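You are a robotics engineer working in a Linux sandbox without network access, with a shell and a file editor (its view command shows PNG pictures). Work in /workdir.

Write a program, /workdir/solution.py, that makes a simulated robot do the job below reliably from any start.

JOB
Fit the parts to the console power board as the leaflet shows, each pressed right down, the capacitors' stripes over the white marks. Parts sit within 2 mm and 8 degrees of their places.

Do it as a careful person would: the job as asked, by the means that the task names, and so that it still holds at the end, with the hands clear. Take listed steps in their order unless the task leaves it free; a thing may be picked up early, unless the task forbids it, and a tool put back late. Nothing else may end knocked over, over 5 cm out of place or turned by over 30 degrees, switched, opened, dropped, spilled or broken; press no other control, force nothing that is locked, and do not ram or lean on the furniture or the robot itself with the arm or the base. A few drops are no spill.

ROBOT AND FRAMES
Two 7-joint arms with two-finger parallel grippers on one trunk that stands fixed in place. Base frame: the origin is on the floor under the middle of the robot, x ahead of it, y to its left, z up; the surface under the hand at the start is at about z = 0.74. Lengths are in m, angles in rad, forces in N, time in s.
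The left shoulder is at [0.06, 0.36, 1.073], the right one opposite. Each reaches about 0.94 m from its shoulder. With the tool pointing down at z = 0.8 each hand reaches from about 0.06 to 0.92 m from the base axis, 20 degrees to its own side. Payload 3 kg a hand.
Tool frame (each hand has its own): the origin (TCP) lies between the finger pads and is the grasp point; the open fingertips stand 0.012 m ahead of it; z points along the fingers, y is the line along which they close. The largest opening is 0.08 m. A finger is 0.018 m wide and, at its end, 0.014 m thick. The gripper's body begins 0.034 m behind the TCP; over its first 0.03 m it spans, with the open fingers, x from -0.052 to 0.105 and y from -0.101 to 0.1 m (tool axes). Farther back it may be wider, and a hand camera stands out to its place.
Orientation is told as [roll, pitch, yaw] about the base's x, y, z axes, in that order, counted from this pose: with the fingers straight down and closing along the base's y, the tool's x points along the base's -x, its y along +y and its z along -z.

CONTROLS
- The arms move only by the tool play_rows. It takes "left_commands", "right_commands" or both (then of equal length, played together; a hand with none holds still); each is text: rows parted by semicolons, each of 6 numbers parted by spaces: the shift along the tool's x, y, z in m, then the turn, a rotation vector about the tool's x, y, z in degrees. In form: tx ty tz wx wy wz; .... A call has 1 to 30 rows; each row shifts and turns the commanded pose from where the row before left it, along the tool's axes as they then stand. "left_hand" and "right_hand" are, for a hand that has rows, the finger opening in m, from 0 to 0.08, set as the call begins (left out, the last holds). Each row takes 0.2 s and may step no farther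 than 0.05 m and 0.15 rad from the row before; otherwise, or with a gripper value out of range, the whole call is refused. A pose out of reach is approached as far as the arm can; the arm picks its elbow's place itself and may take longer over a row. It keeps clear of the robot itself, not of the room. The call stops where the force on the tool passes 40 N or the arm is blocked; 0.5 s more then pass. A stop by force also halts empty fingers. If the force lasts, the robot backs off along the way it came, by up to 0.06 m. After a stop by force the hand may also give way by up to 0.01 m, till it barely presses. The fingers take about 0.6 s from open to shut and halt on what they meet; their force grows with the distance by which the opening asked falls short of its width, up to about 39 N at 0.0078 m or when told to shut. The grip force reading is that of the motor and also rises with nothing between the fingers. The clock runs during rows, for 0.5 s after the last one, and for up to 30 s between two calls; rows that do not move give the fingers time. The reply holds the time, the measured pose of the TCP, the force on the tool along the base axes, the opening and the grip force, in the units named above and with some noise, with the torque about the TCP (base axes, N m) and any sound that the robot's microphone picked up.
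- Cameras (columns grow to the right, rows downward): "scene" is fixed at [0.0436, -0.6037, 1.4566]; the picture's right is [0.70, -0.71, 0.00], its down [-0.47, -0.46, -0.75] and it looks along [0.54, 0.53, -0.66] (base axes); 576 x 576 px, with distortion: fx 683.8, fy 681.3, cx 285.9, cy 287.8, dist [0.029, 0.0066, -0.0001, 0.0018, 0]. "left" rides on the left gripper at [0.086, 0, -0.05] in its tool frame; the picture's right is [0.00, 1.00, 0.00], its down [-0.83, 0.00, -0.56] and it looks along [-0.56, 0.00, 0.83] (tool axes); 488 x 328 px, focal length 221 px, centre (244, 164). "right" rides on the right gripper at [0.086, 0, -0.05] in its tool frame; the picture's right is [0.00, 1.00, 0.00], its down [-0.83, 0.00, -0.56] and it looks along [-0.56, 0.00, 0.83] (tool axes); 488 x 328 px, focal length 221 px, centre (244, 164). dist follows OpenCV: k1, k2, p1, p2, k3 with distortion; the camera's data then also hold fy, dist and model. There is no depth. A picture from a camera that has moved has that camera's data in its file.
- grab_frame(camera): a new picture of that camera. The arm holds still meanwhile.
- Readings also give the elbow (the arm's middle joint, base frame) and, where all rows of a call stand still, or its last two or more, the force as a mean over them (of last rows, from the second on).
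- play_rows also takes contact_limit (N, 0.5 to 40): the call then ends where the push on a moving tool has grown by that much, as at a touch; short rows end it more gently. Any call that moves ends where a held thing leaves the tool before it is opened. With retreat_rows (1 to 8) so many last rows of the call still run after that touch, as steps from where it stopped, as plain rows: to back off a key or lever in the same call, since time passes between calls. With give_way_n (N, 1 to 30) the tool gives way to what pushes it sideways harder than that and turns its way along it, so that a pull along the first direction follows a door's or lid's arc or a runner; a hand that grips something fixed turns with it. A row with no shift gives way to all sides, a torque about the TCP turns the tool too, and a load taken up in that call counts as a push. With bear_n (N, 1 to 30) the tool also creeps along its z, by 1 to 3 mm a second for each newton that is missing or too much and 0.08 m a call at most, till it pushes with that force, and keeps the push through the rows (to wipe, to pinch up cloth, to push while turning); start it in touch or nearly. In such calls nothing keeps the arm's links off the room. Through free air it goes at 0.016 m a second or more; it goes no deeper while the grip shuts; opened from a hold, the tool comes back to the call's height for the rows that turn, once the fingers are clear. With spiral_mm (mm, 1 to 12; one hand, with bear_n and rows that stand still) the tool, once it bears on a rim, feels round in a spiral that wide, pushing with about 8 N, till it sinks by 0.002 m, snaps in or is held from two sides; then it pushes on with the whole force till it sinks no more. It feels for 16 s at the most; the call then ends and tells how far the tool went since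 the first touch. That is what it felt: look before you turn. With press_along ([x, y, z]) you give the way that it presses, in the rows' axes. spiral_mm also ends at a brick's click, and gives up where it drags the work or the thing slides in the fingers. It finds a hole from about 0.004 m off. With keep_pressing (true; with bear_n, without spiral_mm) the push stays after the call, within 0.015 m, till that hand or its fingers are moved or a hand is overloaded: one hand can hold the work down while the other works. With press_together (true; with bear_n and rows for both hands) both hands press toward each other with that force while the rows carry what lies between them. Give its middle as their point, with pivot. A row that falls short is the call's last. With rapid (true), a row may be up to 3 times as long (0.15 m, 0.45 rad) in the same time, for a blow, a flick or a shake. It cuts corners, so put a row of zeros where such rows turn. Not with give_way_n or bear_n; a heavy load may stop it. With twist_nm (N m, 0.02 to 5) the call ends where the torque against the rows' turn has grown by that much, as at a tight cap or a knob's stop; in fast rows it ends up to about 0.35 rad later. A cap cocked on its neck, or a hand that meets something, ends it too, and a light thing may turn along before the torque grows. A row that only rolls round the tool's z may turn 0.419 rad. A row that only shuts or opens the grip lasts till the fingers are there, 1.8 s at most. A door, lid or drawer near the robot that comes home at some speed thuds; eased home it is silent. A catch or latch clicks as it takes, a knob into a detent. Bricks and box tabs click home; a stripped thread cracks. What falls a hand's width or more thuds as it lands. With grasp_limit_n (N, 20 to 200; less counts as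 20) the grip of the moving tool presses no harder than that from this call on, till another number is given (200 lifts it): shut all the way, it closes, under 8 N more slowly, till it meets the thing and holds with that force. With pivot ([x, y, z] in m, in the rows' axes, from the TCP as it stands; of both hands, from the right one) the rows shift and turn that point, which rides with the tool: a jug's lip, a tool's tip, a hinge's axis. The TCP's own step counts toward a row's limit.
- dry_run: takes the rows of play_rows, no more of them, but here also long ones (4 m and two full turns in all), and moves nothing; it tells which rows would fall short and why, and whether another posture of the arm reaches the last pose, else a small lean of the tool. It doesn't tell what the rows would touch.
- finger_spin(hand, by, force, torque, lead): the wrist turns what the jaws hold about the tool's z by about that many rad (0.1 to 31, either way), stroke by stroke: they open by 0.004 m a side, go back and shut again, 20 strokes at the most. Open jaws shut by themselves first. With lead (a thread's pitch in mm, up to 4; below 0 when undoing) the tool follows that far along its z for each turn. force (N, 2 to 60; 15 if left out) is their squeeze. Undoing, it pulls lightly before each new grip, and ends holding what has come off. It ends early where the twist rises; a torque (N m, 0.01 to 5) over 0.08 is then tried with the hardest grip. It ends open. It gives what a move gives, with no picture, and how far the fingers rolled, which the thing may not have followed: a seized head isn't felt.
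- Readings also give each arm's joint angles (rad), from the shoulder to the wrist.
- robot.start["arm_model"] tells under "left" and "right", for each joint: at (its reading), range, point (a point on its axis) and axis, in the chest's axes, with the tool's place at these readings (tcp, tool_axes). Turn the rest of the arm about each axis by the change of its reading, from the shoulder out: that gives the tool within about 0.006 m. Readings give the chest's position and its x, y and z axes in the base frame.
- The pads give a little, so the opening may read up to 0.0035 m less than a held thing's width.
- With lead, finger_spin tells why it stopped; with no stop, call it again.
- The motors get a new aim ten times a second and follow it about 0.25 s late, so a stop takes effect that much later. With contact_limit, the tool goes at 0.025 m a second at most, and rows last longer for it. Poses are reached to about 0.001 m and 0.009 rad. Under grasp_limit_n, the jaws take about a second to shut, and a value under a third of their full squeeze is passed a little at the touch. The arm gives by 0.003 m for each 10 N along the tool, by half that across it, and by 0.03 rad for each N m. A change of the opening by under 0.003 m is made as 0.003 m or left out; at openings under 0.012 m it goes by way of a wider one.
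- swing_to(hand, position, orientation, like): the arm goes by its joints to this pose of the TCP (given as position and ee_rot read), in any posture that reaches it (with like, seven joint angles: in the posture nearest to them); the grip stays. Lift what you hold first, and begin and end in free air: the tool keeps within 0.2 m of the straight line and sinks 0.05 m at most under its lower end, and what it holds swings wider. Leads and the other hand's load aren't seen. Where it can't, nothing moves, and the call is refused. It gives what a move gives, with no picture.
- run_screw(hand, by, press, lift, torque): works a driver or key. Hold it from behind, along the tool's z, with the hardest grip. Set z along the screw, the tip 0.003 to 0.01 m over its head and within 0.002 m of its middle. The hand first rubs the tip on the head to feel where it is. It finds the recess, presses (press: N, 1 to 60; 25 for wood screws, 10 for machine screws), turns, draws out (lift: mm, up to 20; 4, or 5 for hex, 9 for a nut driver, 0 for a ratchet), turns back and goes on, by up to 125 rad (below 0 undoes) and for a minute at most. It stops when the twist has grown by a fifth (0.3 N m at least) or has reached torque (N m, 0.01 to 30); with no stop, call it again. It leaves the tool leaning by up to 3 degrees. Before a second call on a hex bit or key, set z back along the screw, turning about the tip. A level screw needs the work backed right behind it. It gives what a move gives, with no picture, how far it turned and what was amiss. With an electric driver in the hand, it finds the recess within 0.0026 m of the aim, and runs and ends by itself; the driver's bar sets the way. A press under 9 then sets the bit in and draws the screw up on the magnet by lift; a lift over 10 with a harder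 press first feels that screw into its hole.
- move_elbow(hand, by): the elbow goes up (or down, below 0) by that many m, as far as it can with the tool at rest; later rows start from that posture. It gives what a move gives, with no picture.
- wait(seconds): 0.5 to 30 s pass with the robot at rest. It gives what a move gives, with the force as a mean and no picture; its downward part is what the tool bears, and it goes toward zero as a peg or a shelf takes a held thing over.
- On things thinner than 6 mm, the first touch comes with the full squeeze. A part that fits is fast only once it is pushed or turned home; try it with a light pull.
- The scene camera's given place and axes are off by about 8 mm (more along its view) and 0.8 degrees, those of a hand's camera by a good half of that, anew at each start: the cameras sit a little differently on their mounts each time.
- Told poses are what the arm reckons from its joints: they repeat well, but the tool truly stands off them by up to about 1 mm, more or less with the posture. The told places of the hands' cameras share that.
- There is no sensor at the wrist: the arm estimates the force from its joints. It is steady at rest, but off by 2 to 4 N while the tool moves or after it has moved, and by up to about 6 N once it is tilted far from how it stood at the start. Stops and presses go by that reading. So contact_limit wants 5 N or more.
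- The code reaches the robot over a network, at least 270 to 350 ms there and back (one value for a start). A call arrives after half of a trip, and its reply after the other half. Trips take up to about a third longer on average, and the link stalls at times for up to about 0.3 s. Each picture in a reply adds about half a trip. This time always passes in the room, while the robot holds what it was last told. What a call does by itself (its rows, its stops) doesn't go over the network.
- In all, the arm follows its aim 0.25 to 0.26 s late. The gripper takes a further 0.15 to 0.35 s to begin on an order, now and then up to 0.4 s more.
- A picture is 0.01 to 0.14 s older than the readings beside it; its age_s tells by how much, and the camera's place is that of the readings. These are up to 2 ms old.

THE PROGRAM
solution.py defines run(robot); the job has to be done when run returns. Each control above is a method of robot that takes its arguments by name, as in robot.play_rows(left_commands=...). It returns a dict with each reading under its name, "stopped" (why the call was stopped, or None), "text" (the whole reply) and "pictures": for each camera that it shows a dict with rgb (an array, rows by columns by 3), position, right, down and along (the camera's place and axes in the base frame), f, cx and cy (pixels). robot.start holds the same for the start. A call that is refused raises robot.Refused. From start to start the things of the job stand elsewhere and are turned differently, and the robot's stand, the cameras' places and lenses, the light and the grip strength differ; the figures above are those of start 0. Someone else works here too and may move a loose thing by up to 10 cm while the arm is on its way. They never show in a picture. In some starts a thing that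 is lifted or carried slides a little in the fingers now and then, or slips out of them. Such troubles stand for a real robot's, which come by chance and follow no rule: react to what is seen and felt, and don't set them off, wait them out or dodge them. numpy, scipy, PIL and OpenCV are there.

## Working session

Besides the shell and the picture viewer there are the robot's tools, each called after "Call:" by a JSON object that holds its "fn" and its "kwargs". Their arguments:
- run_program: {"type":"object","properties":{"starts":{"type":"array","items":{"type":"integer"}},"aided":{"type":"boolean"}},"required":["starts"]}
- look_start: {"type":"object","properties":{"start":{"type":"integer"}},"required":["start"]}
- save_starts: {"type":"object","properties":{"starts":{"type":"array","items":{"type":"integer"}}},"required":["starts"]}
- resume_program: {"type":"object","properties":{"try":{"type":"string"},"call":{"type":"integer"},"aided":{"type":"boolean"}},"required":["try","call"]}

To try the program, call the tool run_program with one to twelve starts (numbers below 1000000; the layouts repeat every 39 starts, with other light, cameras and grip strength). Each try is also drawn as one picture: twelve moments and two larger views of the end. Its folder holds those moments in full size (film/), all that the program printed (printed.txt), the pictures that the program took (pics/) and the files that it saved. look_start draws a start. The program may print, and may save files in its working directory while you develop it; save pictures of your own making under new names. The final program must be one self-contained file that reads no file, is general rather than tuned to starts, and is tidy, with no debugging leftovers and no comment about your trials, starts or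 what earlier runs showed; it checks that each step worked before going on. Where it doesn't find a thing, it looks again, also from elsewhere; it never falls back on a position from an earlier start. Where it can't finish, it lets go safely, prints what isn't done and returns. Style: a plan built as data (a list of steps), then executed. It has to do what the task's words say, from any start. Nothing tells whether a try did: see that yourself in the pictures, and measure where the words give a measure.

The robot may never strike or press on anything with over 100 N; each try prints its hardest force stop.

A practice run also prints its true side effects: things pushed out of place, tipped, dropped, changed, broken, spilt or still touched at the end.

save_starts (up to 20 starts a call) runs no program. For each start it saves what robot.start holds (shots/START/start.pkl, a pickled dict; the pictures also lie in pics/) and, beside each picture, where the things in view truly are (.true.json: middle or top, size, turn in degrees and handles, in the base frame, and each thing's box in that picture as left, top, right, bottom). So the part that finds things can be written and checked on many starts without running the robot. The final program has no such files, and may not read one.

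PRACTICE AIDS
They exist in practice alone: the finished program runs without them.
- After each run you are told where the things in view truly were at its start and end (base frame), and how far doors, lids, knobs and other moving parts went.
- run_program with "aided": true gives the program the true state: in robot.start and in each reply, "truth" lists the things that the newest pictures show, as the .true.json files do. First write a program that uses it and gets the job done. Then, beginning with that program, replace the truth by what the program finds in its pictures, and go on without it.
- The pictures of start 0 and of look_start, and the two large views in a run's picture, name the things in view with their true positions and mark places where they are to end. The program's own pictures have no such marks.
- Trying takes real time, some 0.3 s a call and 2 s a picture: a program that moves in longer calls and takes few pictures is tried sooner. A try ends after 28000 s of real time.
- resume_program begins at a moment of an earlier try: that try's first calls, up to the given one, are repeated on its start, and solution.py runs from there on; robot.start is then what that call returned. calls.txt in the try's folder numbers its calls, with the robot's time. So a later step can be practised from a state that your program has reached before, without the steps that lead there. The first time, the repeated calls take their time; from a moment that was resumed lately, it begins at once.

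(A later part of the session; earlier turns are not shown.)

View /workdir/v/a.png

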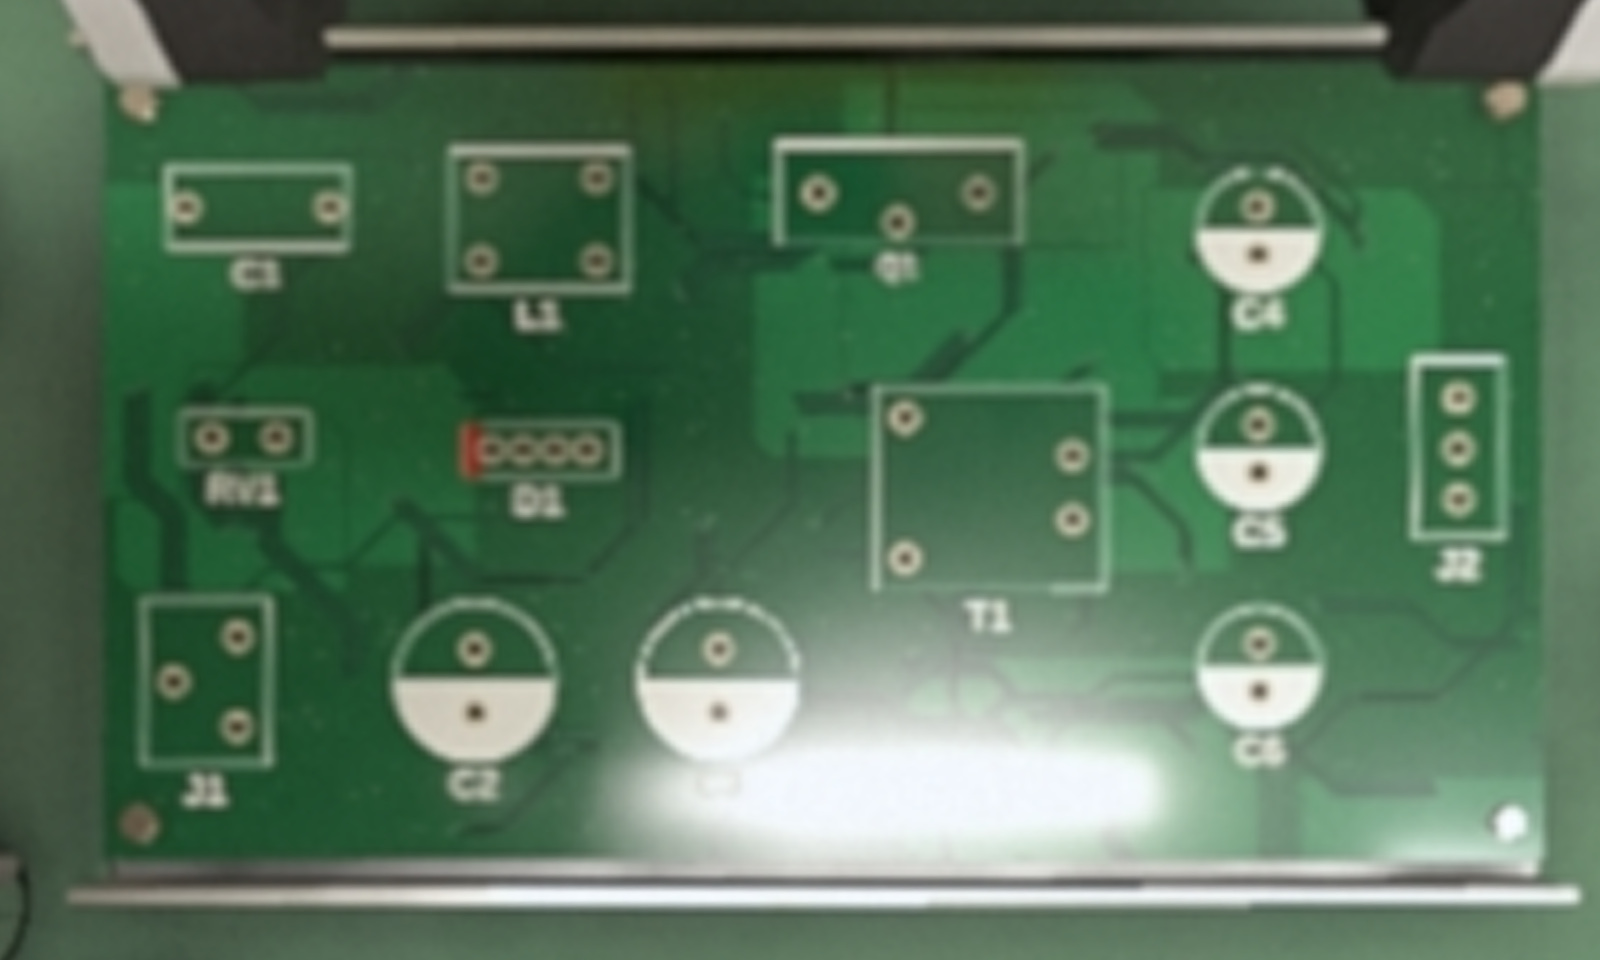

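```bash
cd /workdir
cat > devlib.py <<'E'
import numpy as np, pickle, cv2
from scipy.spatial.transform import Rotation as Rot
R0=np.diag([-1.,1,-1])
def rpy(r,p,y): return Rot.from_euler('xyz',[r,p,y],degrees=True).as_matrix()@R0
class Bot:
    def __init__(s,robot):
        s.r=robot; s.last=robot.start; s.log=[]; s.f=open('log.txt','w')
        s.cmd={h:s.pose(h) for h in ('left','right')}
    def p(s,*a): print(*a,file=s.f,flush=True)
    def pose(s,h):
        return np.array(s.last[h+'_position']), Rot.from_euler('xyz',s.last[h+'_ee_rot']).as_matrix()@R0
    def rows(s,p0,Ra,p1,Rb,step=0.04,ang=0.13):
        rv=Rot.from_matrix(Ra.T@Rb).as_rotvec()
        n=int(max(1,np.ceil(np.linalg.norm(p1-p0)/step),np.ceil(np.linalg.norm(rv)/ang)))
        out=[];R=Ra
        for i in range(n):
            t=R.T@(p1-p0)/n
            out.append(list(t)+list(np.degrees(rv/n)))
            R=R@Rot.from_rotvec(rv/n).as_matrix()
        return out
    def txt(s,rows): return '; '.join(' '.join('%.6f'%v for v in r) for r in rows)
    def move(s,h,p=None,R=None,grip=None,step=0.04,hold=0,tag='',**kw):
        p0,Ra=s.cmd[h]
        if R is None: R=Ra
        if p is None: p=p0
        p=np.array(p,float)
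        rows=s.rows(p0,Ra,p,R,step)+[[0]*6]*hold
        s.cmd[h]=(p,R)
        for i in range(0,len(rows),30):
            a={h+'_commands':s.txt(rows[i:i+30])}
            if grip is not None: a[h+'_hand']=grip
            s.last=s.r.play_rows(**a,**kw)
            if s.last['stopped']:
                s.p('   STOP',s.last['stopped']); s.cmd[h]=s.pose(h); break
        s.rep(h,p,R,tag)
        if 'bear_n' in kw: s.cmd[h]=s.pose(h); s.p('   ',[l for l in s.last['text'].split('\n') if not l.startswith(('left','right','chest','time'))])
        return s.last
    def rep(s,h,p,R,tag=''):
        q,Rq=s.pose(h)
        s.p(h[0],tag,q,'err',np.round((q-p)*1e3,1),np.round(np.degrees(Rot.from_matrix(Rq@R.T).as_rotvec()),1),'F',s.last[h+'_contact_force'],'o',s.last[h+'_opening'],s.last[h+'_finger_force'],'t',s.last['time'])
    def wait(s,h,t=0.5):
        s.last=s.r.wait(seconds=t); s.rep(h,*s.cmd[h],'wait')
    def shot(s,cam,tag=''):
        r=s.r.grab_frame(camera=cam); r['read']={k:v for k,v in s.last.items() if k not in('text','truth')}
        s.log.append((tag,cam,r))
        return r
    def save(s,name='log.pkl'):
        pickle.dump(s.log,open(name,'wb'))
E
cat > solution.py <<'E'
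import sys, os, time
sys.path.insert(0,'/workdir')
from devlib import *
def run(robot):
    b=Bot(robot)
    try: go(b,robot)
    finally: b.save()
def go(b,robot):
    T=robot.start['truth']
    bx,by,_=[t for t in T if t['name']=='console power board'][0]['centre']
    h='left'
    b.move('right',[0.4,-0.45,1.0],rpy(0,0,0))
    b.move(h,[0.565,0.23,0.85],rpy(0,0,0)); b.wait(h); b.wait(h); b.wait(h,2)
    for d in (0.0002,0.0002,0.0005,-0.0005,-0.0002,0.001): b.move(h,b.cmd[h][0]+[d,d,0],tag='small'); 
    b.move(h,[0.565,0.23,0.81],rpy(0,0,-90),grip=0.02,hold=2); b.wait(h)
    b.move(h,[0.565,0.23,0.776],step=0.01,hold=1)
    b.move(h,grip=0.0,hold=5,tag='close'); b.shot(h,'held')
    b.move(h,[0.565,0.23,0.79],step=0.003,tag='lift')
    b.move(h,[0.565,0.23,0.83])
    tx,ty=bx+0.004,by+0.090
    b.move(h,[tx,ty,0.83]); b.move(h,[tx,ty,0.796],hold=2); b.shot(h,'hover')
    for dx,dy in [(3,0),(2,0),(1.5,0),(1,0),(0.5,0),(0,0),(-0.5,0),(-1,0),(-1.5,0),(-2,0),(0,1),(0,-1),(0,2),(0,-2)]:
        x,y=tx+dx/1e3,ty+dy/1e3
        b.p('offset',dx,dy)
        b.move(h,[x,y,0.794],hold=1)
        b.move(h,[x,y,0.778],step=0.002,contact_limit=7,tag='down')
        b.move(h,[x,y,0.794],step=0.004,tag='up')
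    b.move(h,[tx+0.002,ty+0.001,0.791],hold=1)
    b.move(h,bear_n=20,spiral_mm=4,hold=2,tag='spiral'); b.shot(h,'in')
    b.move(h,grip=0.02,hold=4); b.move(h,b.cmd[h][0]+[0,0,0.04],step=0.01); r=b.shot(h,'done')
    b.p([t for t in r['truth'] if 'varis' in t['name']])
    # hands together
    b.move(h,[0.5,0.2,0.95],rpy(0,0,0),grip=0.026)
    s=np.sqrt(.5)
    def frame(z,x): z=np.array(z);x=np.array(x); return np.stack([x,np.cross(z,x),z],1)
    RA=frame([0,-s,-s],[0,s,-s]); RB=frame([0,s,-s],[-1,0,0])
    C=np.array([0.45,0,0.95])
    b.move('left',C,RA,hold=2)
    b.move('right',C-0.15*RB[:,2],RB,grip=0.03,hold=2)
    for d in (0.1,0.06,0.04,0.03,0.02,0.01,0.005):
        b.move('right',C-d*RB[:,2],step=0.01,hold=2,tag=d); b.rep('left',*b.cmd['left'])
        if d in (0.06,0.02,0.005): b.shot('left',d); b.shot('right',d)
    b.shot('scene','hands')
    b.p(b.last['left_joint angles'],b.last['right_joint angles'])
E
```

```text
(no output)
```

Call:
{"fn": "run_program", "kwargs": {"starts": [6], "aided": true}}

```text
start 6: the program ran to its end; ended at 132 s after 86 calls; force stops 0; side effects: none; picture: runs/006_start6/film.png
truly, at the start (base frame, m): mains connector middle [0.593, 0.309, 0.757], turned 64.0 degrees; disc varistor middle [0.565, 0.23, 0.763], turned -90.0 degrees; film capacitor middle [0.749, -0.188, 0.753], turned -83.0 degrees; copper choke middle [0.483, 0.275, 0.758], turned 6.0 degrees; bridge rectifier middle [0.565, -0.15, 0.763], turned 90.0 degrees; large capacitor middle [0.635, 0.23, 0.771], turned -90.0 degrees; large capacitor middle [0.642, -0.298, 0.759], turned -132.0 degrees; transistor heat sink middle [0.714, 0.337, 0.756], turned -112.0 degrees; transformer middle [0.513, 0.112, 0.765],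 turned 165.0 degrees; small capacitor middle [0.705, 0.23, 0.766], turned 90.0 degrees; small capacitor middle [0.705, -0.15, 0.766], turned -90.0 degrees; small capacitor middle [0.458, 0.114, 0.748], turned 170.0 degrees; output connector middle [0.52, -0.182, 0.755], turned -120.0 degrees; console power board middle [0.665, 0.01, 0.757], turned -90.0 degrees; green job tray middle [0.625, 0.01, 0.767], turned -90.0 degrees; leaflet middle [0.88, 0.01, 0.873], turned -90.0 degrees
truly, at the end (base frame, m): mains connector middle [0.593, 0.309, 0.757], turned 64.0 degrees; disc varistor middle [0.668, 0.1, 0.772], turned -90.0 degrees; film capacitor middle [0.749, -0.188, 0.753], turned -83.0 degrees; copper choke middle [0.483, 0.275, 0.758], turned 6.0 degrees; bridge rectifier middle [0.565, -0.15, 0.763], turned 90.0 degrees; large capacitor middle [0.635, 0.23, 0.771], turned -90.0 degrees; large capacitor middle [0.641, -0.299, 0.759], turned -148.0 degrees; transistor heat sink middle [0.714, 0.337, 0.756], turned -112.0 degrees; transformer middle [0.513, 0.112, 0.765], turned 165.0 degrees; small capacitor middle [0.705, 0.23, 0.766], turned 90.0 degrees; small capacitor middle [0.705, -0.15, 0.766], turned -90.0 degrees; small capacitor middle [0.458, 0.114, 0.748], turned 170.0 degrees; output connector middle [0.52, -0.182, 0.755], turned -120.0 degrees; green job tray middle [0.625, 0.01, 0.767], turned -90.0 degrees; console power board middle [0.665, 0.01, 0.757], turned -90.0 degrees; leaflet middle [0.88, 0.01, 0.873], turned -90.0 degrees
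truly, parts that move: white parts box inner wall turns from 90 (shut) to 0 (open) degrees: 0 at the start, 0 to 0 on the way, 0 at the end; white parts box right front ear turns from 90 (shut) to 0 (open) degrees: -0 at the start, -0 to -0 on the way, -0 at the end; white parts box wall top turns from 90 (shut) to 0 (open) degrees: -0 at the start, -0 to -0 on the way, -0 at the end
```

```bash
cd /workdir; cat runs/006_start6/log.txt | cut -c1-260
```

```text
r  [ 0.4005 -0.4497  1.0003] err [0.5 0.3 0.3] [0.  0.  0.1] F [0.2, 1.8, 0.0] o 0.0801 0.1 t 2.9
l  [0.5653 0.2294 0.8505] err [ 0.3 -0.6  0.5] [0.  0.1 0. ] F [-2.3, 1.7, 1.5] o 0.0801 0.1 t 5.1
l wait [0.5652 0.2297 0.85  ] err [ 0.2 -0.3  0. ] [0.  0.  0.1] F [-2.0, 1.6, 0.4] o 0.0801 0.1 t 6.5
l wait [0.5652 0.2297 0.85  ] err [ 0.2 -0.3  0. ] [0. 0. 0.] F [-2.0, 1.5, 0.6] o 0.0801 0.1 t 7.9
l wait [0.5652 0.2297 0.85  ] err [ 0.2 -0.3  0. ] [0.  0.  0.1] F [-2.3, 1.5, 0.8] o 0.0801 0.1 t 10.8
l small [0.5652 0.2297 0.85  ] err [ 0.  -0.5  0. ] [0. 0. 0.] F [-2.1, 1.5, 0.9] o 0.0801 0.1 t 11.8
l small [0.5661 0.2306 0.8499] err [ 0.7  0.2 -0.1] [0.  0.  0.1] F [-2.4, 1.8, 0.5] o 0.0801 0.1 t 12.9
l small [0.5661 0.2305 0.8499] err [ 0.2 -0.4 -0.1] [0.  0.  0.1] F [-2.2, 2.2, 0.8] o 0.0801 0.1 t 13.9
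l small [0.5661 0.2305 0.8499] err [ 0.7  0.1 -0.1] [0.  0.  0.1] F [-2.3, 2.0, 0.6] o 0.0801 0.1 t 15.0
l small [0.5661 0.2305 0.8499] err [ 0.9  0.3 -0.1] [0.  0.  0.1] F [-2.0, 2.0, 0.6] o 0.0801 0.1 t 16.1
l small [0.5669 0.2312 0.85  ] err [ 0.7 -0.   0. ] [0.  0.  0.1] F [-2.5, 1.8, 0.3] o 0.0801 0.0 t 17.1
l  [0.5659 0.2298 0.8096] err [ 0.9 -0.2 -0.4] [ 0.1 -0.2 -0.1] F [-2.9, -0.5, -0.7] o 0.0207 0.1 t 21.0
l wait [0.5658 0.2297 0.8097] err [ 0.8 -0.3 -0.3] [ 0.1 -0.2 -0. ] F [-2.9, -0.7, -0.4] o 0.0207 0.1 t 22.4
l  [0.5656 0.2306 0.7758] err [ 0.6  0.6 -0.2] [ 0.1 -0.2 -0.1] F [-2.2, -0.7, 0.0] o 0.0207 0.1 t 24.3
l close [0.5655 0.2306 0.7757] err [ 0.5  0.6 -0.3] [ 0.1 -0.2 -0. ] F [-2.1, -0.8, -0.3] o 0.0051 42.0 t 26.7
l lift [0.5649 0.2301 0.7894] err [-0.1  0.1 -0.6] [ 0.1 -0.2 -0. ] F [-3.2, 0.3, -0.3] o 0.0051 42.0 t 29.2
l  [0.565  0.2308 0.829 ] err [ 0.   0.8 -1. ] [ 0.1 -0.1 -0. ] F [-2.4, 1.1, -0.2] o 0.0051 42.1 t 30.3
l  [0.6695 0.0999 0.8299] err [ 0.5 -0.1 -0.1] [ 0.2 -0.2 -0. ] F [-2.6, 0.1, 0.4] o 0.0051 41.9 t 32.1
l  [0.6695 0.1001 0.7953] err [ 0.5  0.1 -0.7] [ 0.1 -0.2 -0. ] F [-2.0, 1.3, -0.1] o 0.0051 41.7 t 33.6
offset 3 0
l  [0.6726 0.1001 0.7938] err [ 0.6  0.1 -0.2] [ 0.1 -0.2 -0.1] F [-1.8, 1.8, -1.0] o 0.0051 42.1 t 35.4
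   STOP stopped in row 5 (left hand): the force on the tool changed by as much as was asked; the commanded pose now lies on the row's line, as far along as the tool got
l down [0.6727 0.0999 0.7911] err [ 0.7 -0.1 13.1] [ 0.1 -0.2 -0.1] F [-1.4, 0.7, -0.7] o 0.0051 42.3 t 37.1
l up [0.6714 0.1002 0.7936] err [-0.6  0.2 -0.4] [-0.   0.   0.1] F [-1.6, 0.7, -0.3] o 0.0051 42.1 t 38.1
offset 2 0
l  [0.6713 0.0999 0.7936] err [ 0.3 -0.1 -0.4] [0. 0. 0.] F [-1.5, 0.8, -0.1] o 0.0051 41.5 t 39.4
   STOP stopped in row 4 (left hand): the force on the tool changed by as much as was asked; the commanded pose now lies on the row's line, as far along as the tool got
l down [0.6696 0.0999 0.7909] err [-1.4 -0.1 12.9] [0.  0.1 0. ] F [-3.9, 0.3, 1.3] o 0.0051 42.0 t 41.1
l up [0.6718 0.1003 0.7942] err [0.8 0.3 0.2] [-0.  -0.1  0.1] F [-1.6, 0.4, -0.1] o 0.0051 42.0 t 42.1
offset 1.5 0
l  [0.6717 0.1001 0.7942] err [1.2 0.1 0.2] [-0.  -0.1 -0. ] F [-1.4, 0.0, -0.3] o 0.0051 42.2 t 43.4
   STOP stopped in row 5 (left hand): the force on the tool changed by as much as was asked; the commanded pose now lies on the row's line, as far along as the tool got
l down [0.672  0.0996 0.7912] err [ 1.5 -0.4 13.2] [-0.  -0.1 -0. ] F [-1.4, 0.2, 0.6] o 0.0051 42.0 t 45.2
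l up [0.6699 0.1006 0.7935] err [-0.6  0.6 -0.5] [-0.   0.   0.1] F [-1.8, 1.2, 0.2] o 0.0051 41.9 t 46.2
offset 1 0
l  [0.6698 0.1005 0.7936] err [-0.2  0.5 -0.4] [-0.   0.   0.1] F [-1.7, 1.4, 0.1] o 0.0051 42.1 t 47.5
   STOP stopped in row 3 (left hand): the force on the tool changed by as much as was asked; the commanded pose now lies on the row's line, as far along as the tool got
l down [0.6696 0.1002 0.7917] err [-0.4  0.2 13.7] [-0.   0.   0.1] F [-2.0, 1.3, -0.1] o 0.0051 42.2 t 48.9
l up [0.6694 0.1002 0.7939] err [-0.6  0.2 -0.1] [0. 0. 0.] F [-2.3, 0.8, -0.2] o 0.0051 41.6 t 49.9
offset 0.5 0
l  [0.6693 0.1002 0.7937] err [-0.2  0.2 -0.3] [0. 0. 0.] F [-2.2, 0.7, -0.3] o 0.0051 42.0 t 51.2
   STOP stopped in row 6 (left hand): the force on the tool changed by as much as was asked; the commanded pose now lies on the row's line, as far along as the tool got
l down [0.6691 0.0999 0.7903] err [-0.4 -0.1 12.3] [0. 0. 0.] F [-1.9, 0.7, 1.6] o 0.0051 41.9 t 53.2
l up [0.6701 0.1007 0.7931] err [ 0.6  0.7 -0.9] [0.  0.1 0. ] F [-1.0, 0.5, 0.4] o 0.0051 41.8 t 54.2
offset 0 0
l  [0.6694 0.0999 0.7935] err [ 0.4 -0.1 -0.5] [ 0.  -0.  -0.1] F [-0.3, 0.7, 0.9] o 0.0051 42.2 t 55.5
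   STOP stopped in row 5 (left hand): the force on the tool changed by as much as was asked; the commanded pose now lies on the row's line, as far along as the tool got
l down [0.6691 0.0999 0.7901] err [ 0.1 -0.1 12.1] [0. 0. 0.] F [-1.0, 0.4, 2.5] o 0.0051 42.4 t 57.4
l up [0.6691 0.1006 0.7935] err [ 0.1  0.6 -0.5] [0. 0. 0.] F [-0.8, -0.6, 0.5] o 0.0051 42.1 t 58.5
offset -0.5 0
l  [0.669  0.1003 0.7936] err [ 0.5  0.3 -0.4] [ 0.  -0.  -0.1] F [-0.9, -0.8, 0.5] o 0.0051 42.2 t 59.7
   STOP stopped in row 5 (left hand): the force on the tool changed by as much as was asked; the commanded pose now lies on the row's line, as far along as the tool got
l down [0.6692 0.1003 0.7901] err [ 0.7  0.3 12.1] [0. 0. 0.] F [-2.0, -1.3, 2.5] o 0.0051 42.3 t 61.6
l up [0.6677 0.1006 0.793 ] err [-0.8  0.6 -1. ] [ 0.  -0.  -0.1] F [-2.8, -1.1, 0.9] o 0.0051 41.9 t 62.7
offset -1 0
l  [0.6679 0.1005 0.7931] err [-0.1  0.5 -0.9] [0. 0. 0.] F [-2.9, -1.1, 0.7] o 0.0051 41.5 t 63.9
   STOP stopped in row 6 (left hand): the force on the tool changed by as much as was asked; the commanded pose now lies on the row's line, as far along as the tool got
l down [0.6689 0.1003 0.7888] err [ 0.9  0.3 10.8] [-0.  -0.3 -0. ] F [0.6, -0.8, -0.6] o 0.0051 42.1 t 66.1
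l up [0.666  0.0999 0.7942] err [-2.  -0.1  0.2] [-0.3  0.4 -0. ] F [-2.6, -1.8, -0.1] o 0.0051 42.2 t 67.3
offset -1.5 0
l  [0.6663 0.1    0.7943] err [-1.2  0.   0.3] [-0.3  0.4 -0. ] F [-2.6, -2.0, -0.1] o 0.0051 41.8 t 68.6
   STOP stopped in row 6 (left hand): the force on the tool changed by as much as was asked; the commanded pose now lies on the row's line, as far along as the tool got
l down [0.6684 0.1003 0.7907] err [ 0.9  0.3 12.7] [-0.3 -0.1  0.1] F [-0.1, -1.5, 2.1] o 0.0051 42.3 t 70.7
l up [0.6651 0.0996 0.7922] err [-2.4 -0.4 -1.8] [ 0.2  0.8 -0. ] F [-2.3, -1.0, 0.6] o 0.0051 42.2 t 71.8
offset -2 0
l  [0.6654 0.0996 0.7925] err [-1.6 -0.4 -1.5] [ 0.2  0.7 -0. ] F [-2.1, -1.4, 0.5] o 0.0051 41.9 t 73.0
   STOP stopped in row 5 (left hand): the force on the tool changed by as much as was asked; the commanded pose now lies on the row's line, as far along as the tool got
l down [0.6659 0.0992 0.7908] err [-1.1 -0.8 12.8] [ 0.2  0.8 -0. ] F [-1.9, -1.0, 1.0] o 0.0051 41.6 t 74.8
l up [0.6664 0.1004 0.7938] err [-0.6  0.4 -0.2] [0. 0. 0.] F [-2.7, -0.4, 0.1] o 0.0051 41.9 t 75.8
offset 0 1
l  [0.6681 0.1013 0.7938] err [-0.9  0.3 -0.2] [0. 0. 0.] F [-2.8, -0.1, 1.0] o 0.0051 42.2 t 77.1
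   STOP stopped in row 6 (left hand): the force on the tool changed by as much as was asked; the commanded pose now lies on the row's line, as far along as the tool got
l down [0.6683 0.1006 0.7896] err [-0.7 -0.4 11.6] [ 0.  -0.1 -0. ] F [-3.1, -0.5, 1.6] o 0.0051 42.2 t 79.2
l up [0.6681 0.1019 0.7936] err [-0.9  0.9 -0.4] [-0.   0.1  0. ] F [-2.8, 0.2, -0.7] o 0.0051 42.2 t 80.4
offset 0 -1
l  [0.6683 0.0995 0.7935] err [-0.7  0.5 -0.5] [-0.   0.1  0. ] F [-2.5, -0.1, -1.2] o 0.0051 42.3 t 81.6
   STOP stopped in row 5 (left hand): the force on the tool changed by as much as was asked; the commanded pose now lies on the row's line, as far along as the tool got
l down [0.6681 0.0995 0.7906] err [-0.9  0.5 12.6] [-0.   0.1  0. ] F [-2.1, -0.5, 0.4] o 0.0051 42.5 t 83.4
l up [0.6699 0.0993 0.7942] err [0.9 0.3 0.2] [0. 0. 0.] F [-2.2, -0.6, -0.6] o 0.0051 42.4 t 84.5
offset 0 2
l  [0.6694 0.1028 0.7939] err [ 0.4  0.8 -0.1] [ 0.  -0.1 -0. ] F [-2.7, -0.4, 0.2] o 0.0051 41.9 t 85.8
   STOP stopped in row 5 (left hand): the force on the tool changed by as much as was asked; the commanded pose now lies on the row's line, as far along as the tool got
l down [0.6696 0.1025 0.7909] err [ 0.6  0.5 12.9] [0. 0. 0.] F [-3.0, -0.2, 0.4] o 0.0051 42.3 t 87.5
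l up [0.6689 0.1021 0.794 ] err [-0.1  0.1  0. ] [0. 0. 0.] F [-2.2, -0.1, -0.3] o 0.0051 41.8 t 88.5
offset 0 -2
l  [0.6685 0.0977 0.7937] err [-0.5 -0.3 -0.3] [0. 0. 0.] F [-1.3, 0.2, -0.9] o 0.0051 42.1 t 89.8
   STOP stopped in row 5 (left hand): the force on the tool changed by as much as was asked; the commanded pose now lies on the row's line, as far along as the tool got
l down [0.6691 0.0979 0.7909] err [ 0.1 -0.1 12.9] [0. 0. 0.] F [-1.5, 0.2, 0.0] o 0.0051 41.9 t 91.7
l up [0.6695 0.0978 0.794 ] err [ 0.5 -0.2  0. ] [0. 0. 0.] F [-1.2, 1.1, -0.7] o 0.0051 42.0 t 92.7
l  [0.6709 0.1012 0.791 ] err [-0.1  0.2  0. ] [ 0.  -0.1 -0. ] F [-1.7, 1.6, -0.6] o 0.0051 42.1 t 94.0
   STOP stopped in row 3 (left hand): it sank and bears again, or is held from two sides; the commanded pose is now the measured one
l spiral [0.6684 0.1004 0.7839] err [-2.6 -0.6 -7.1] [-0.1 -0.3  0. ] F [-1.8, 0.8, -2.0] o 0.0051 41.8 t 99.1
    ['the left tool went since the first touch: [-0.0029, -0.0005, -0.007]', 'heard: snap', 'stopped in row 3 (left hand): it sank and bears again, or is held from two sides; the commanded pose is now the measured one']
l  [0.6684 0.1003 0.783 ] err [ 0.  -0.1 -0.9] [0. 0. 0.] F [-2.0, 0.9, -1.9] o 0.02 0.1 t 101.9
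l  [0.6687 0.1009 0.8232] err [ 0.3  0.5 -0.7] [0. 0. 0.] F [-2.3, -1.2, -0.1] o 0.02 0.1 t 103.8
[{'name': 'disc varistor', 'centre': [0.668, 0.1, 0.772], 'size': [0.018, 0.006, 0.027], 'yaw': -90.0, 'tilt': 0, 'foot_top_z': [0.759, 0.786]}]
l  [0.4998 0.2008 0.9488] err [-0.2  0.8 -1.2] [-0.2 -0.   0.1] F [-4.1, 0.0, 0.1] o 0.0262 0.1 t 107.7
l  [ 4.504e-01 -1.000e-04  9.486e-01] err [ 0.4 -0.1 -1.4] [ 0.  -0.   0.1] F [-2.2, -0.2, -1.5] o 0.0262 0.1 t 111.7
r  [ 0.4496 -0.1059  1.0559] err [-0.4  0.2 -0.2] [-0.2  0.1  0.3] F [-1.1, -0.8, -0.3] o 0.0301 0.1 t 115.6
r 0.1 [ 0.4494 -0.0707  1.0204] err [-0.6  0.  -0.3] [-0.2  0.1  0.3] F [0.2, 0.0, -0.8] o 0.0301 0.0 t 117.9
l  [ 4.503e-01 -1.000e-04  9.485e-01] err [ 0.3 -0.1 -1.5] [ 0.  -0.   0.1] F [-2.8, 1.3, -1.3] o 0.0262 0.1 t 117.9
r 0.06 [ 0.4492 -0.0424  0.9926] err [-0.8  0.   0.2] [-0.2  0.1  0.3] F [-3.0, 1.0, -1.1] o 0.0301 0.0 t 120.1
l  [0.4504 0.     0.9485] err [ 0.4  0.  -1.5] [ 0.  -0.   0.1] F [-3.1, 1.4, -1.6] o 0.0262 0.1 t 120.1
r 0.04 [ 0.4492 -0.0281  0.9785] err [-0.8  0.2  0.2] [-0.2  0.1  0.4] F [-0.7, -1.1, -2.5] o 0.0301 0.0 t 122.8
l  [0.4503 0.     0.9485] err [ 0.3  0.  -1.5] [ 0.  -0.   0.1] F [-3.0, 1.4, -1.7] o 0.0262 0.1 t 122.8
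r 0.03 [ 0.4495 -0.0213  0.9713] err [-0.5 -0.1  0.1] [-0.2  0.1  0.3] F [-1.1, -0.7, -1.2] o 0.0301 0.0 t 124.4
l  [0.4504 0.     0.9485] err [ 0.4  0.  -1.5] [ 0.  -0.   0.1] F [-3.1, 1.3, -1.5] o 0.0262 0.0 t 124.4
r 0.02 [ 0.4491 -0.0143  0.964 ] err [-0.9 -0.2 -0.1] [-0.2  0.1  0.4] F [-1.1, 0.7, -1.3] o 0.0301 0.1 t 126.1
l  [0.4503 0.     0.9485] err [ 0.3  0.  -1.5] [ 0.  -0.   0.1] F [-3.1, 1.5, -1.5] o 0.0262 0.0 t 126.1
r 0.01 [ 0.4497 -0.0085  0.9595] err [-0.3 -1.4  2.4] [ 0.6 -0.2  0.1] F [-2.3, -3.6, 6.4] o 0.0301 0.0 t 128.6
l  [0.4504 0.002  0.9459] err [ 0.4  2.  -4.1] [-0.3  0.1  0.4] F [-2.8, 4.8, -8.4] o 0.0262 0.0 t 128.6
r 0.005 [ 0.4506 -0.0065  0.9579] err [ 0.6 -3.   4.4] [ 0.9 -0.2  0.1] F [-2.1, -8.3, 10.9] o 0.0301 0.0 t 130.0
l  [0.4509 0.0035 0.9444] err [ 0.9  3.5 -5.6] [-0.6  0.1  0.5] F [-2.0, 8.5, -12.7] o 0.0262 0.1 t 130.0
[0.405, 0.07, 0.253, 2.433, 1.442, 0.588, -2.154] [0.688, 0.031, -0.044, 2.443, 1.417, 0.621, -0.56]
```

```bash
cd /workdir; python3 -c "
import cv2, numpy as np, pickle
L=pickle.load(open('runs/006_start6/log.pkl','rb'))
print([(t,c) for t,c,r in L])
g=lambda im:(255*(im/255.)**0.7).astype(np.uint8)
ims=[cv2.resize(g(r['pictures'][c]['rgb'][:,:,::-1]),None,fx=1.6,fy=1.6,interpolation=cv2.INTER_CUBIC) for t,c,r in L[:-1]]
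cv2.imwrite('v/a.png', np.vstack([np.hstack([ims[1],ims[3]]),np.hstack([ims[4],ims[5]]),np.hstack([ims[8],ims[9]])]))
"
```

```text
[('held', 'left'), ('hover', 'left'), ('in', 'left'), ('done', 'left'), (0.06, 'left'), (0.06, 'right'), (0.02, 'left'), (0.02, 'right'), (0.005, 'left'), (0.005, 'right'), ('hands', 'scene')]
```

View /workdir/v/a.png

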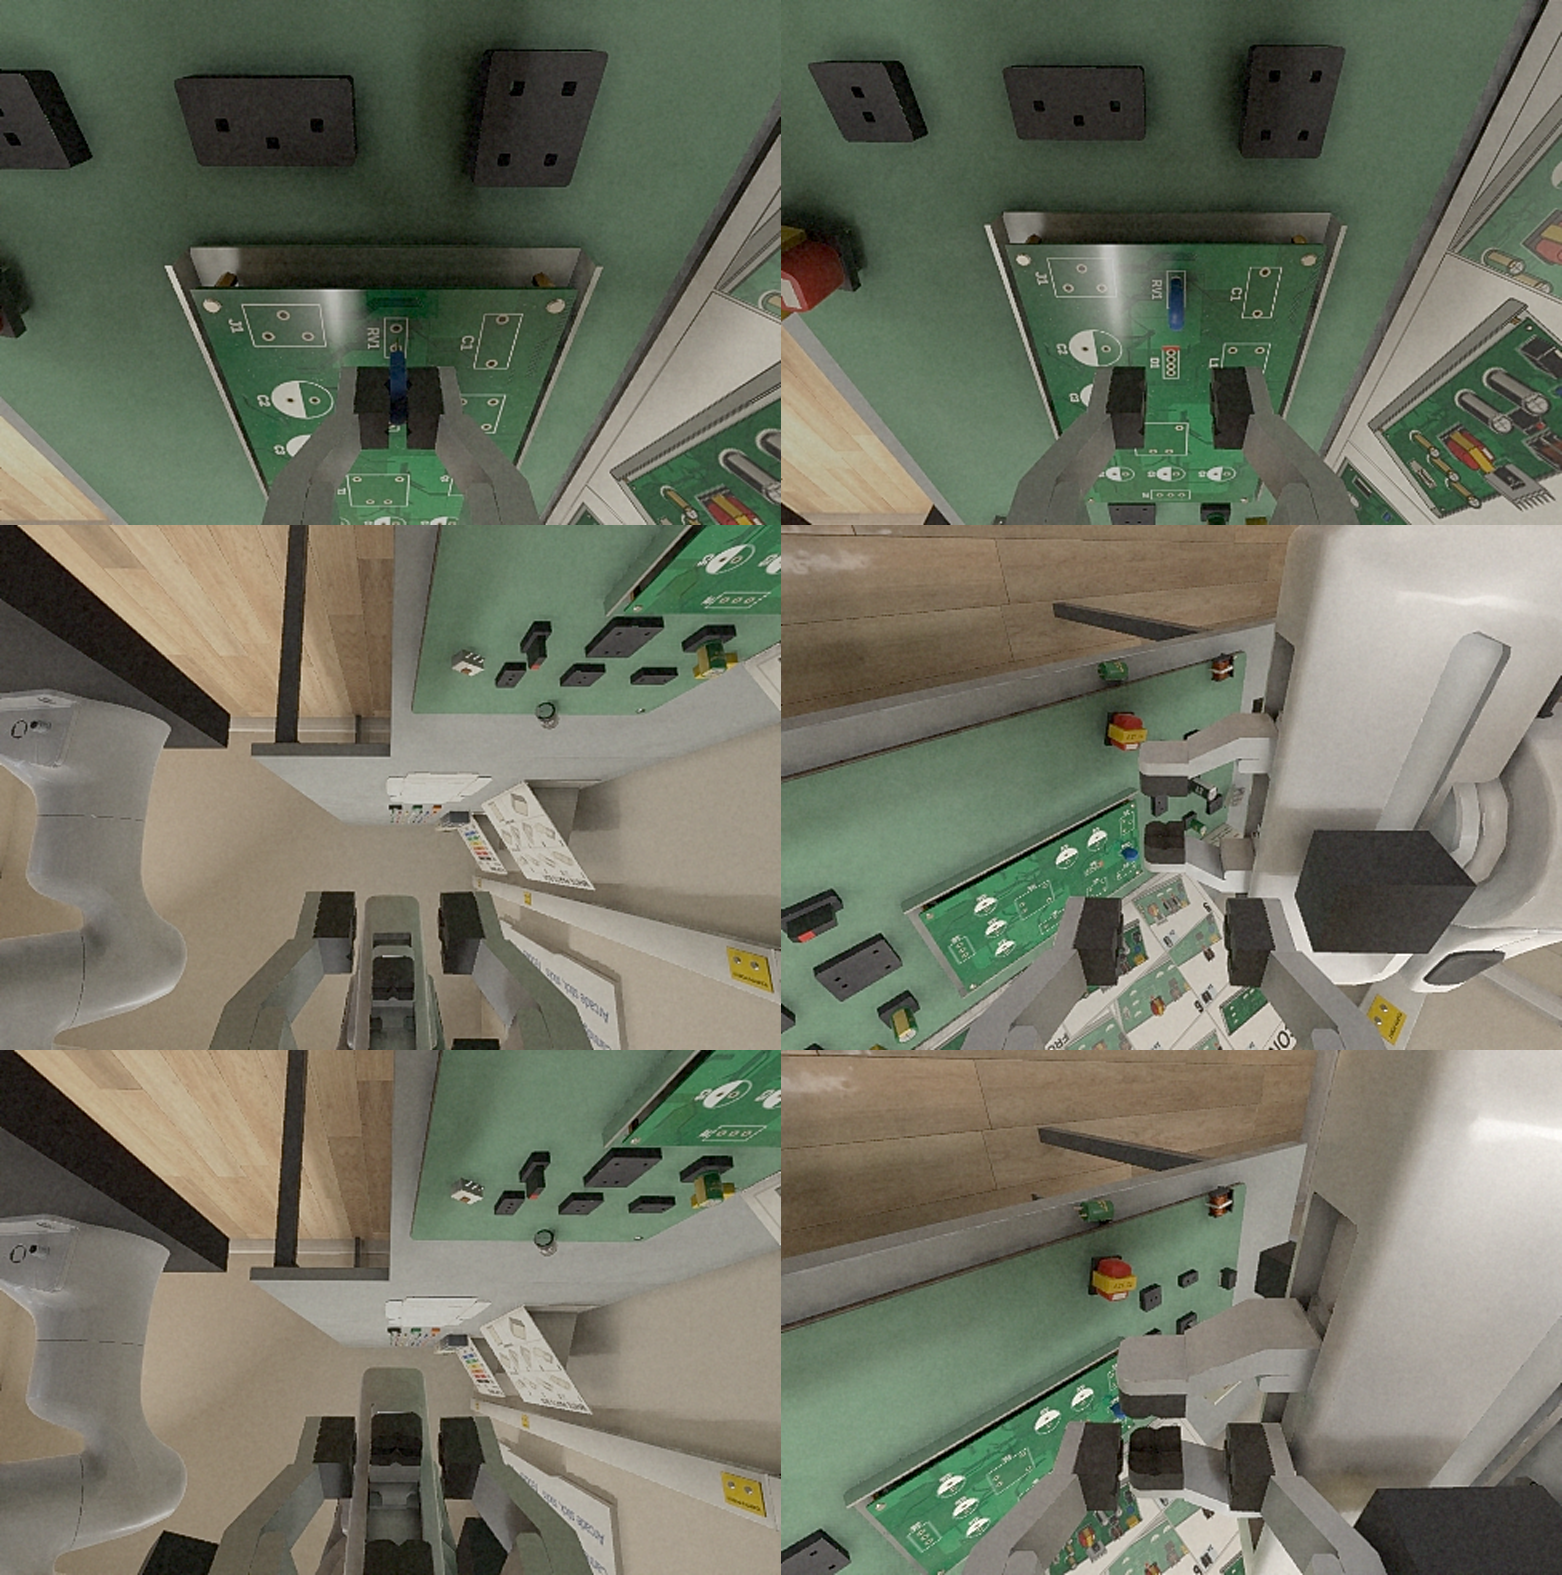

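```bash
cd /workdir
python3 -c "
import numpy as np, pickle
from devlib import *
np.set_printoptions(precision=4,suppress=True)
L=pickle.load(open('runs/006_start6/log.pkl','rb'))
for t,c,r in L[:-1]:
    p=r['pictures'][c]; rd=r['read']
    R=Rot.from_euler('xyz',rd[c+'_ee_rot']).as_matrix()@R0
    print(c,R.T@(p['position']-rd[c+'_position']), R.T@p['along'], R.T@p['right'],p['age_s'])
for s in range(6):
  rd=pickle.load(open(f'shots/{s}/start.pkl','rb'))
  for c in ('left','right'):
    p=rd['pictures'][c]
    R=Rot.from_euler('xyz',rd[c+'_ee_rot']).as_matrix()@R0
    print(s,c,R.T@(p['position']-rd[c+'_position']), R.T@p['along'], R.T@p['right'])
"
cat > solution.py <<'E'
import sys, os, time
sys.path.insert(0,'/workdir')
from devlib import *
CAM=np.array([0.086,0,-0.05]); AL=np.array([-0.5625,0,0.8268])
def run(robot):
    b=Bot(robot)
    try: go(b,robot)
    finally: b.save()
def go(b,robot):
    T=robot.start['truth']
    bx,by,_=[t for t in T if t['name']=='console power board'][0]['centre']
    def look(h,tgt,d,R,tag,ray=AL):
        c=np.array(tgt)-d*(R@ray)
        b.move(h,c-R@CAM,R,hold=2); b.shot(h,tag)
    b.move('left',[0.38,0.5,1.05],rpy(0,0,0))
    h='right'
    b.move(h,[bx-0.05,by,1.0],rpy(0,0,0))
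    for pitch,yaw,d in ((0,0,0.2),(30,0,0.2),(15,70,0.17),(5,0,0.14),(15,-70,0.17),(15,0,0.2)):
        look(h,[bx-0.01,by,0.763],d,rpy(0,pitch,yaw),'board')
    C=np.array([0.45,0.1,0.98])
    R=rpy(0,-56,90)
    b.move(h,[0.45,-0.15,1.0],R)
    b.move('left',C,rpy(0,0,0),grip=0.04)
    look(h,C+[0,0,0.03],0.23,R,'g')
    for yaw in (-45,-90,0,45,90):
        b.move('left',C,rpy(0,0,yaw),hold=2)
        b.shot(h,'g')
    look(h,C+[0,0,0.02],0.15,R,'g')
    look(h,C+[0,0,-0.02],0.15,R,'g')
    b.move(h,b.cmd[h][0]+[0,-0.05,-0.07])
    b.move('left',C,rpy(0,0,0),hold=2)
    look(h,C+[0,0,-0.04],0.135,rpy(0,-45,90),'g')
    for d in (0.02,0.005):
        b.move('left',grip=d,hold=5); b.shot('left','own')
    b.move('left',grip=0.0,hold=5); b.shot('left','own')
    b.move('left',grip=0.06,hold=5); b.shot('left','own')
    b.p(robot.dry_run(left_commands='0 0 0 0 0 100; 0.1 0 0 0 0 0; -0.9 0 0 0 0 0'))
E
```

```text
left [ 0.0836 -0.0006 -0.0475] [-0.5622 -0.001   0.827 ] [-0.0009  1.      0.0007] 0.046
left [ 0.0837 -0.0008 -0.0475] [-0.5621 -0.0006  0.8271] [-0.0006  1.      0.0004] 0.016
left [ 0.0834 -0.0009 -0.0479] [-0.5621  0.0015  0.8271] [ 0.0004  1.     -0.0014] 0.03
left [ 0.0833 -0.0007 -0.0476] [-0.5623  0.0009  0.8268] [-0.      1.     -0.0011] 0.046
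left [ 0.0837 -0.0008 -0.0473] [-0.5628  0.0015  0.8267] [ 0.0001  1.     -0.0018] 0.024
right [ 0.0864  0.0003 -0.0508] [-0.5624 -0.      0.8269] [0.0015 1.     0.0009] 0.037
left [ 0.0837 -0.0007 -0.0473] [-0.5628  0.0015  0.8267] [ 0.0001  1.     -0.0018] 0.04
right [ 0.0862  0.0009 -0.0509] [-0.5637 -0.0005  0.8261] [0.0002 1.     0.0009] 0.016
left [ 0.0837 -0.0007 -0.0473] [-0.5619 -0.0016  0.8273] [-0.0009  1.      0.0012] 0.042
right [ 0.0864  0.0004 -0.0508] [-0.5619  0.0014  0.8273] [ 0.0014  1.     -0.0007] 0.016
0 left [ 0.0851  0.0003 -0.0502] [-0.5625 -0.0008  0.8268] [-0.0002  1.      0.0008]
0 right [ 0.0865 -0.0001 -0.0512] [-0.5627 -0.001   0.8266] [-0.0002  1.      0.0012]
1 left [ 0.0853  0.0001 -0.0505] [-0.5625  0.0002  0.8268] [0.0015 1.     0.0007]
1 right [ 0.0862 -0.0001 -0.051 ] [-0.5621 -0.0002  0.8272] [0.0012 1.     0.001 ]
2 left [ 0.0867  0.0009 -0.0509] [-0.5623  0.0003  0.827 ] [ 0.0003  1.     -0.0002]
2 right [ 0.086   0.0001 -0.0514] [-0.5632  0.0005  0.8263] [ 0.0006  1.     -0.0001]
3 left [ 0.0869 -0.0002 -0.0505] [-0.5614 -0.0005  0.8276] [0.0014 1.     0.0016]
3 right [ 0.0861  0.     -0.051 ] [-0.5609 -0.0006  0.8279] [0.0006 1.     0.0012]
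4 left [ 0.0855  0.0007 -0.0504] [-0.5627 -0.0006  0.8265] [-0.0005  1.      0.0004]
4 right [ 0.0863 -0.0002 -0.0513] [-0.5626 -0.0006  0.8268] [-0.0011  1.      0.    ]
5 left [ 0.0866 -0.0003 -0.0506] [-0.5607  0.0003  0.828 ] [0.0009 1.     0.0003]
5 right [ 0.0859  0.0001 -0.0512] [-0.5609 -0.0004  0.8279] [0.0005 1.     0.0009]
```

Call:
{"fn": "run_program", "kwargs": {"starts": [10], "aided": true}}

```text
start 10: the program ran to its end; ended at 75 s after 45 calls; force stops 2, the hardest at 59 N; side effects: none; picture: runs/007_start10/film.png
truly, at the start (base frame, m): mains connector middle [0.597, 0.288, 0.757], turned 88.0 degrees; disc varistor middle [0.565, 0.23, 0.763], turned -90.0 degrees; film capacitor middle [0.739, -0.293, 0.753], turned 48.0 degrees; copper choke middle [0.498, 0.145, 0.758], turned -175.0 degrees; bridge rectifier middle [0.565, -0.15, 0.763], turned 90.0 degrees; large capacitor middle [0.682, 0.212, 0.759], turned 20.0 degrees; large capacitor middle [0.605, -0.253, 0.759], turned 0.0 degrees; transistor heat sink middle [0.492, -0.035, 0.756], turned 26.0 degrees; transformer middle [0.495, -0.19, 0.765], turned -25.0 degrees; small capacitor middle [0.739, 0.196, 0.756], turned 28.0 degrees; small capacitor middle [0.746, -0.22, 0.756], turned -35.0 degrees; small capacitor middle [0.546, 0.108, 0.756], turned 10.0 degrees; output connector middle [0.567, -0.308, 0.755], turned -101.0 degrees; green job tray middle [0.625, 0.01, 0.767], turned -90.0 degrees; console power board middle [0.665, 0.01, 0.757], turned -90.0 degrees; leaflet middle [0.88, 0.01, 0.873], turned -90.0 degrees
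truly, at the end (base frame, m): mains connector middle [0.597, 0.288, 0.757], turned 88.0 degrees; disc varistor middle [0.565, 0.23, 0.763], turned -90.0 degrees; film capacitor middle [0.739, -0.293, 0.753], turned 48.0 degrees; copper choke middle [0.498, 0.145, 0.758], turned -175.0 degrees; bridge rectifier middle [0.565, -0.15, 0.763], turned 90.0 degrees; large capacitor middle [0.682, 0.212, 0.759], turned 20.0 degrees; large capacitor middle [0.605, -0.253, 0.759], turned 0.0 degrees; transistor heat sink middle [0.492, -0.035, 0.756], turned 26.0 degrees; transformer middle [0.495, -0.19, 0.765], turned -25.0 degrees; small capacitor middle [0.739, 0.196, 0.756], turned 28.0 degrees; small capacitor middle [0.746, -0.22, 0.756], turned -35.0 degrees; small capacitor middle [0.546, 0.108, 0.756], turned 10.0 degrees; output connector middle [0.567, -0.308, 0.755], turned -101.0 degrees; green job tray middle [0.625, 0.01, 0.767], turned -90.0 degrees; console power board middle [0.665, 0.01, 0.757], turned -90.0 degrees
```

```bash
cd /workdir; grep -A1 STOP runs/007_start10/log.txt | cut -c1-220; tail -2 runs/007_start10/log.txt | cut -c1-900; python3 -c "
import cv2, numpy as np, pickle
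L=pickle.load(open('runs/007_start10/log.pkl','rb'))
g=lambda im:(255*(im/255.)**0.7).astype(np.uint8)
ims=[cv2.resize(cv2.rotate(g(r['pictures'][c]['rgb'][:,:,::-1]),cv2.ROTATE_180),None,fx=1.2,fy=1.2,interpolation=cv2.INTER_CUBIC) for t,c,r in L[6:]]
print(len(ims))
cv2.imwrite('v/a.png', np.vstack([np.hstack(ims[i:i+3]) for i in range(0,12,3)]))
"
```

```text
   STOP stopped in row 3 (left hand): the force on the tool passed its limit at 53 N (the readings are from after the stop) (hand on the other arm); the commanded pose is now the measured one
r  [0.436  0.0288 1.0116] err [-14.  -10.7   8.9] [ 0.2 -5.3 -2. ] F [2.7, -0.3, -2.0] o 0.0799 0.0 t 54.5
--
   STOP stopped in row 4 (left hand): the force on the tool passed its limit at 59 N (the readings are from after the stop) (hand on the other arm); the commanded pose is now the measured one
r  [0.4477 0.0295 0.9767] err [ -2.3 -34.  -14. ] [ 6.4 -1.6 -1.8] F [-0.5, -3.2, -3.3] o 0.0799 0.1 t 62.6
l  [0.457  0.1245 0.9712] err [ 7.  24.5 -8.8] [-3.2  1.1  3. ] F [-0.3, 0.9, 0.0] o 0.0596 0.0 t 73.8
{'stopped': None, 'text': 'left hand would fall short: row 3 (row 3: the arm would meet the other arm; short by 0.7 m and 0.0 rad; no clear posture reaches the last pose from here)', 'left hand would fall short': 'row 3 (row 3: the arm would meet the other arm; short by 0.7 m and 0.0 rad; no clear posture reaches the last pose from here)', 'truth': [{'name': 'mains connector', 'centre': [0.597, 0.288, 0.757], 'size': [0.018, 0.024, 0.023], 'yaw': 88.0, 'tilt': 90, 'foot_top_z': [0.748, 0.766]}, {'name': 'disc varistor', 'centre': [0.565, 0.23, 0.763], 'size': [0.018, 0.006, 0.027], 'yaw': -90.0, 'tilt': 0, 'foot_top_z': [0.75, 0.777]}, {'name': 'film capacitor', 'centre': [0.739, -0.293, 0.753], 'size': [0.026, 0.011, 0.026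], 'yaw': 48.0, 'tilt': 90, 'foot_top_z': [0.748, 0.759]}, {'name': 'copper choke', 'centre': [0.498, 0.145, 0.758], 'size': [0.026, 0.02, 0.032], 'yaw': -175.0, 'tilt
13
```

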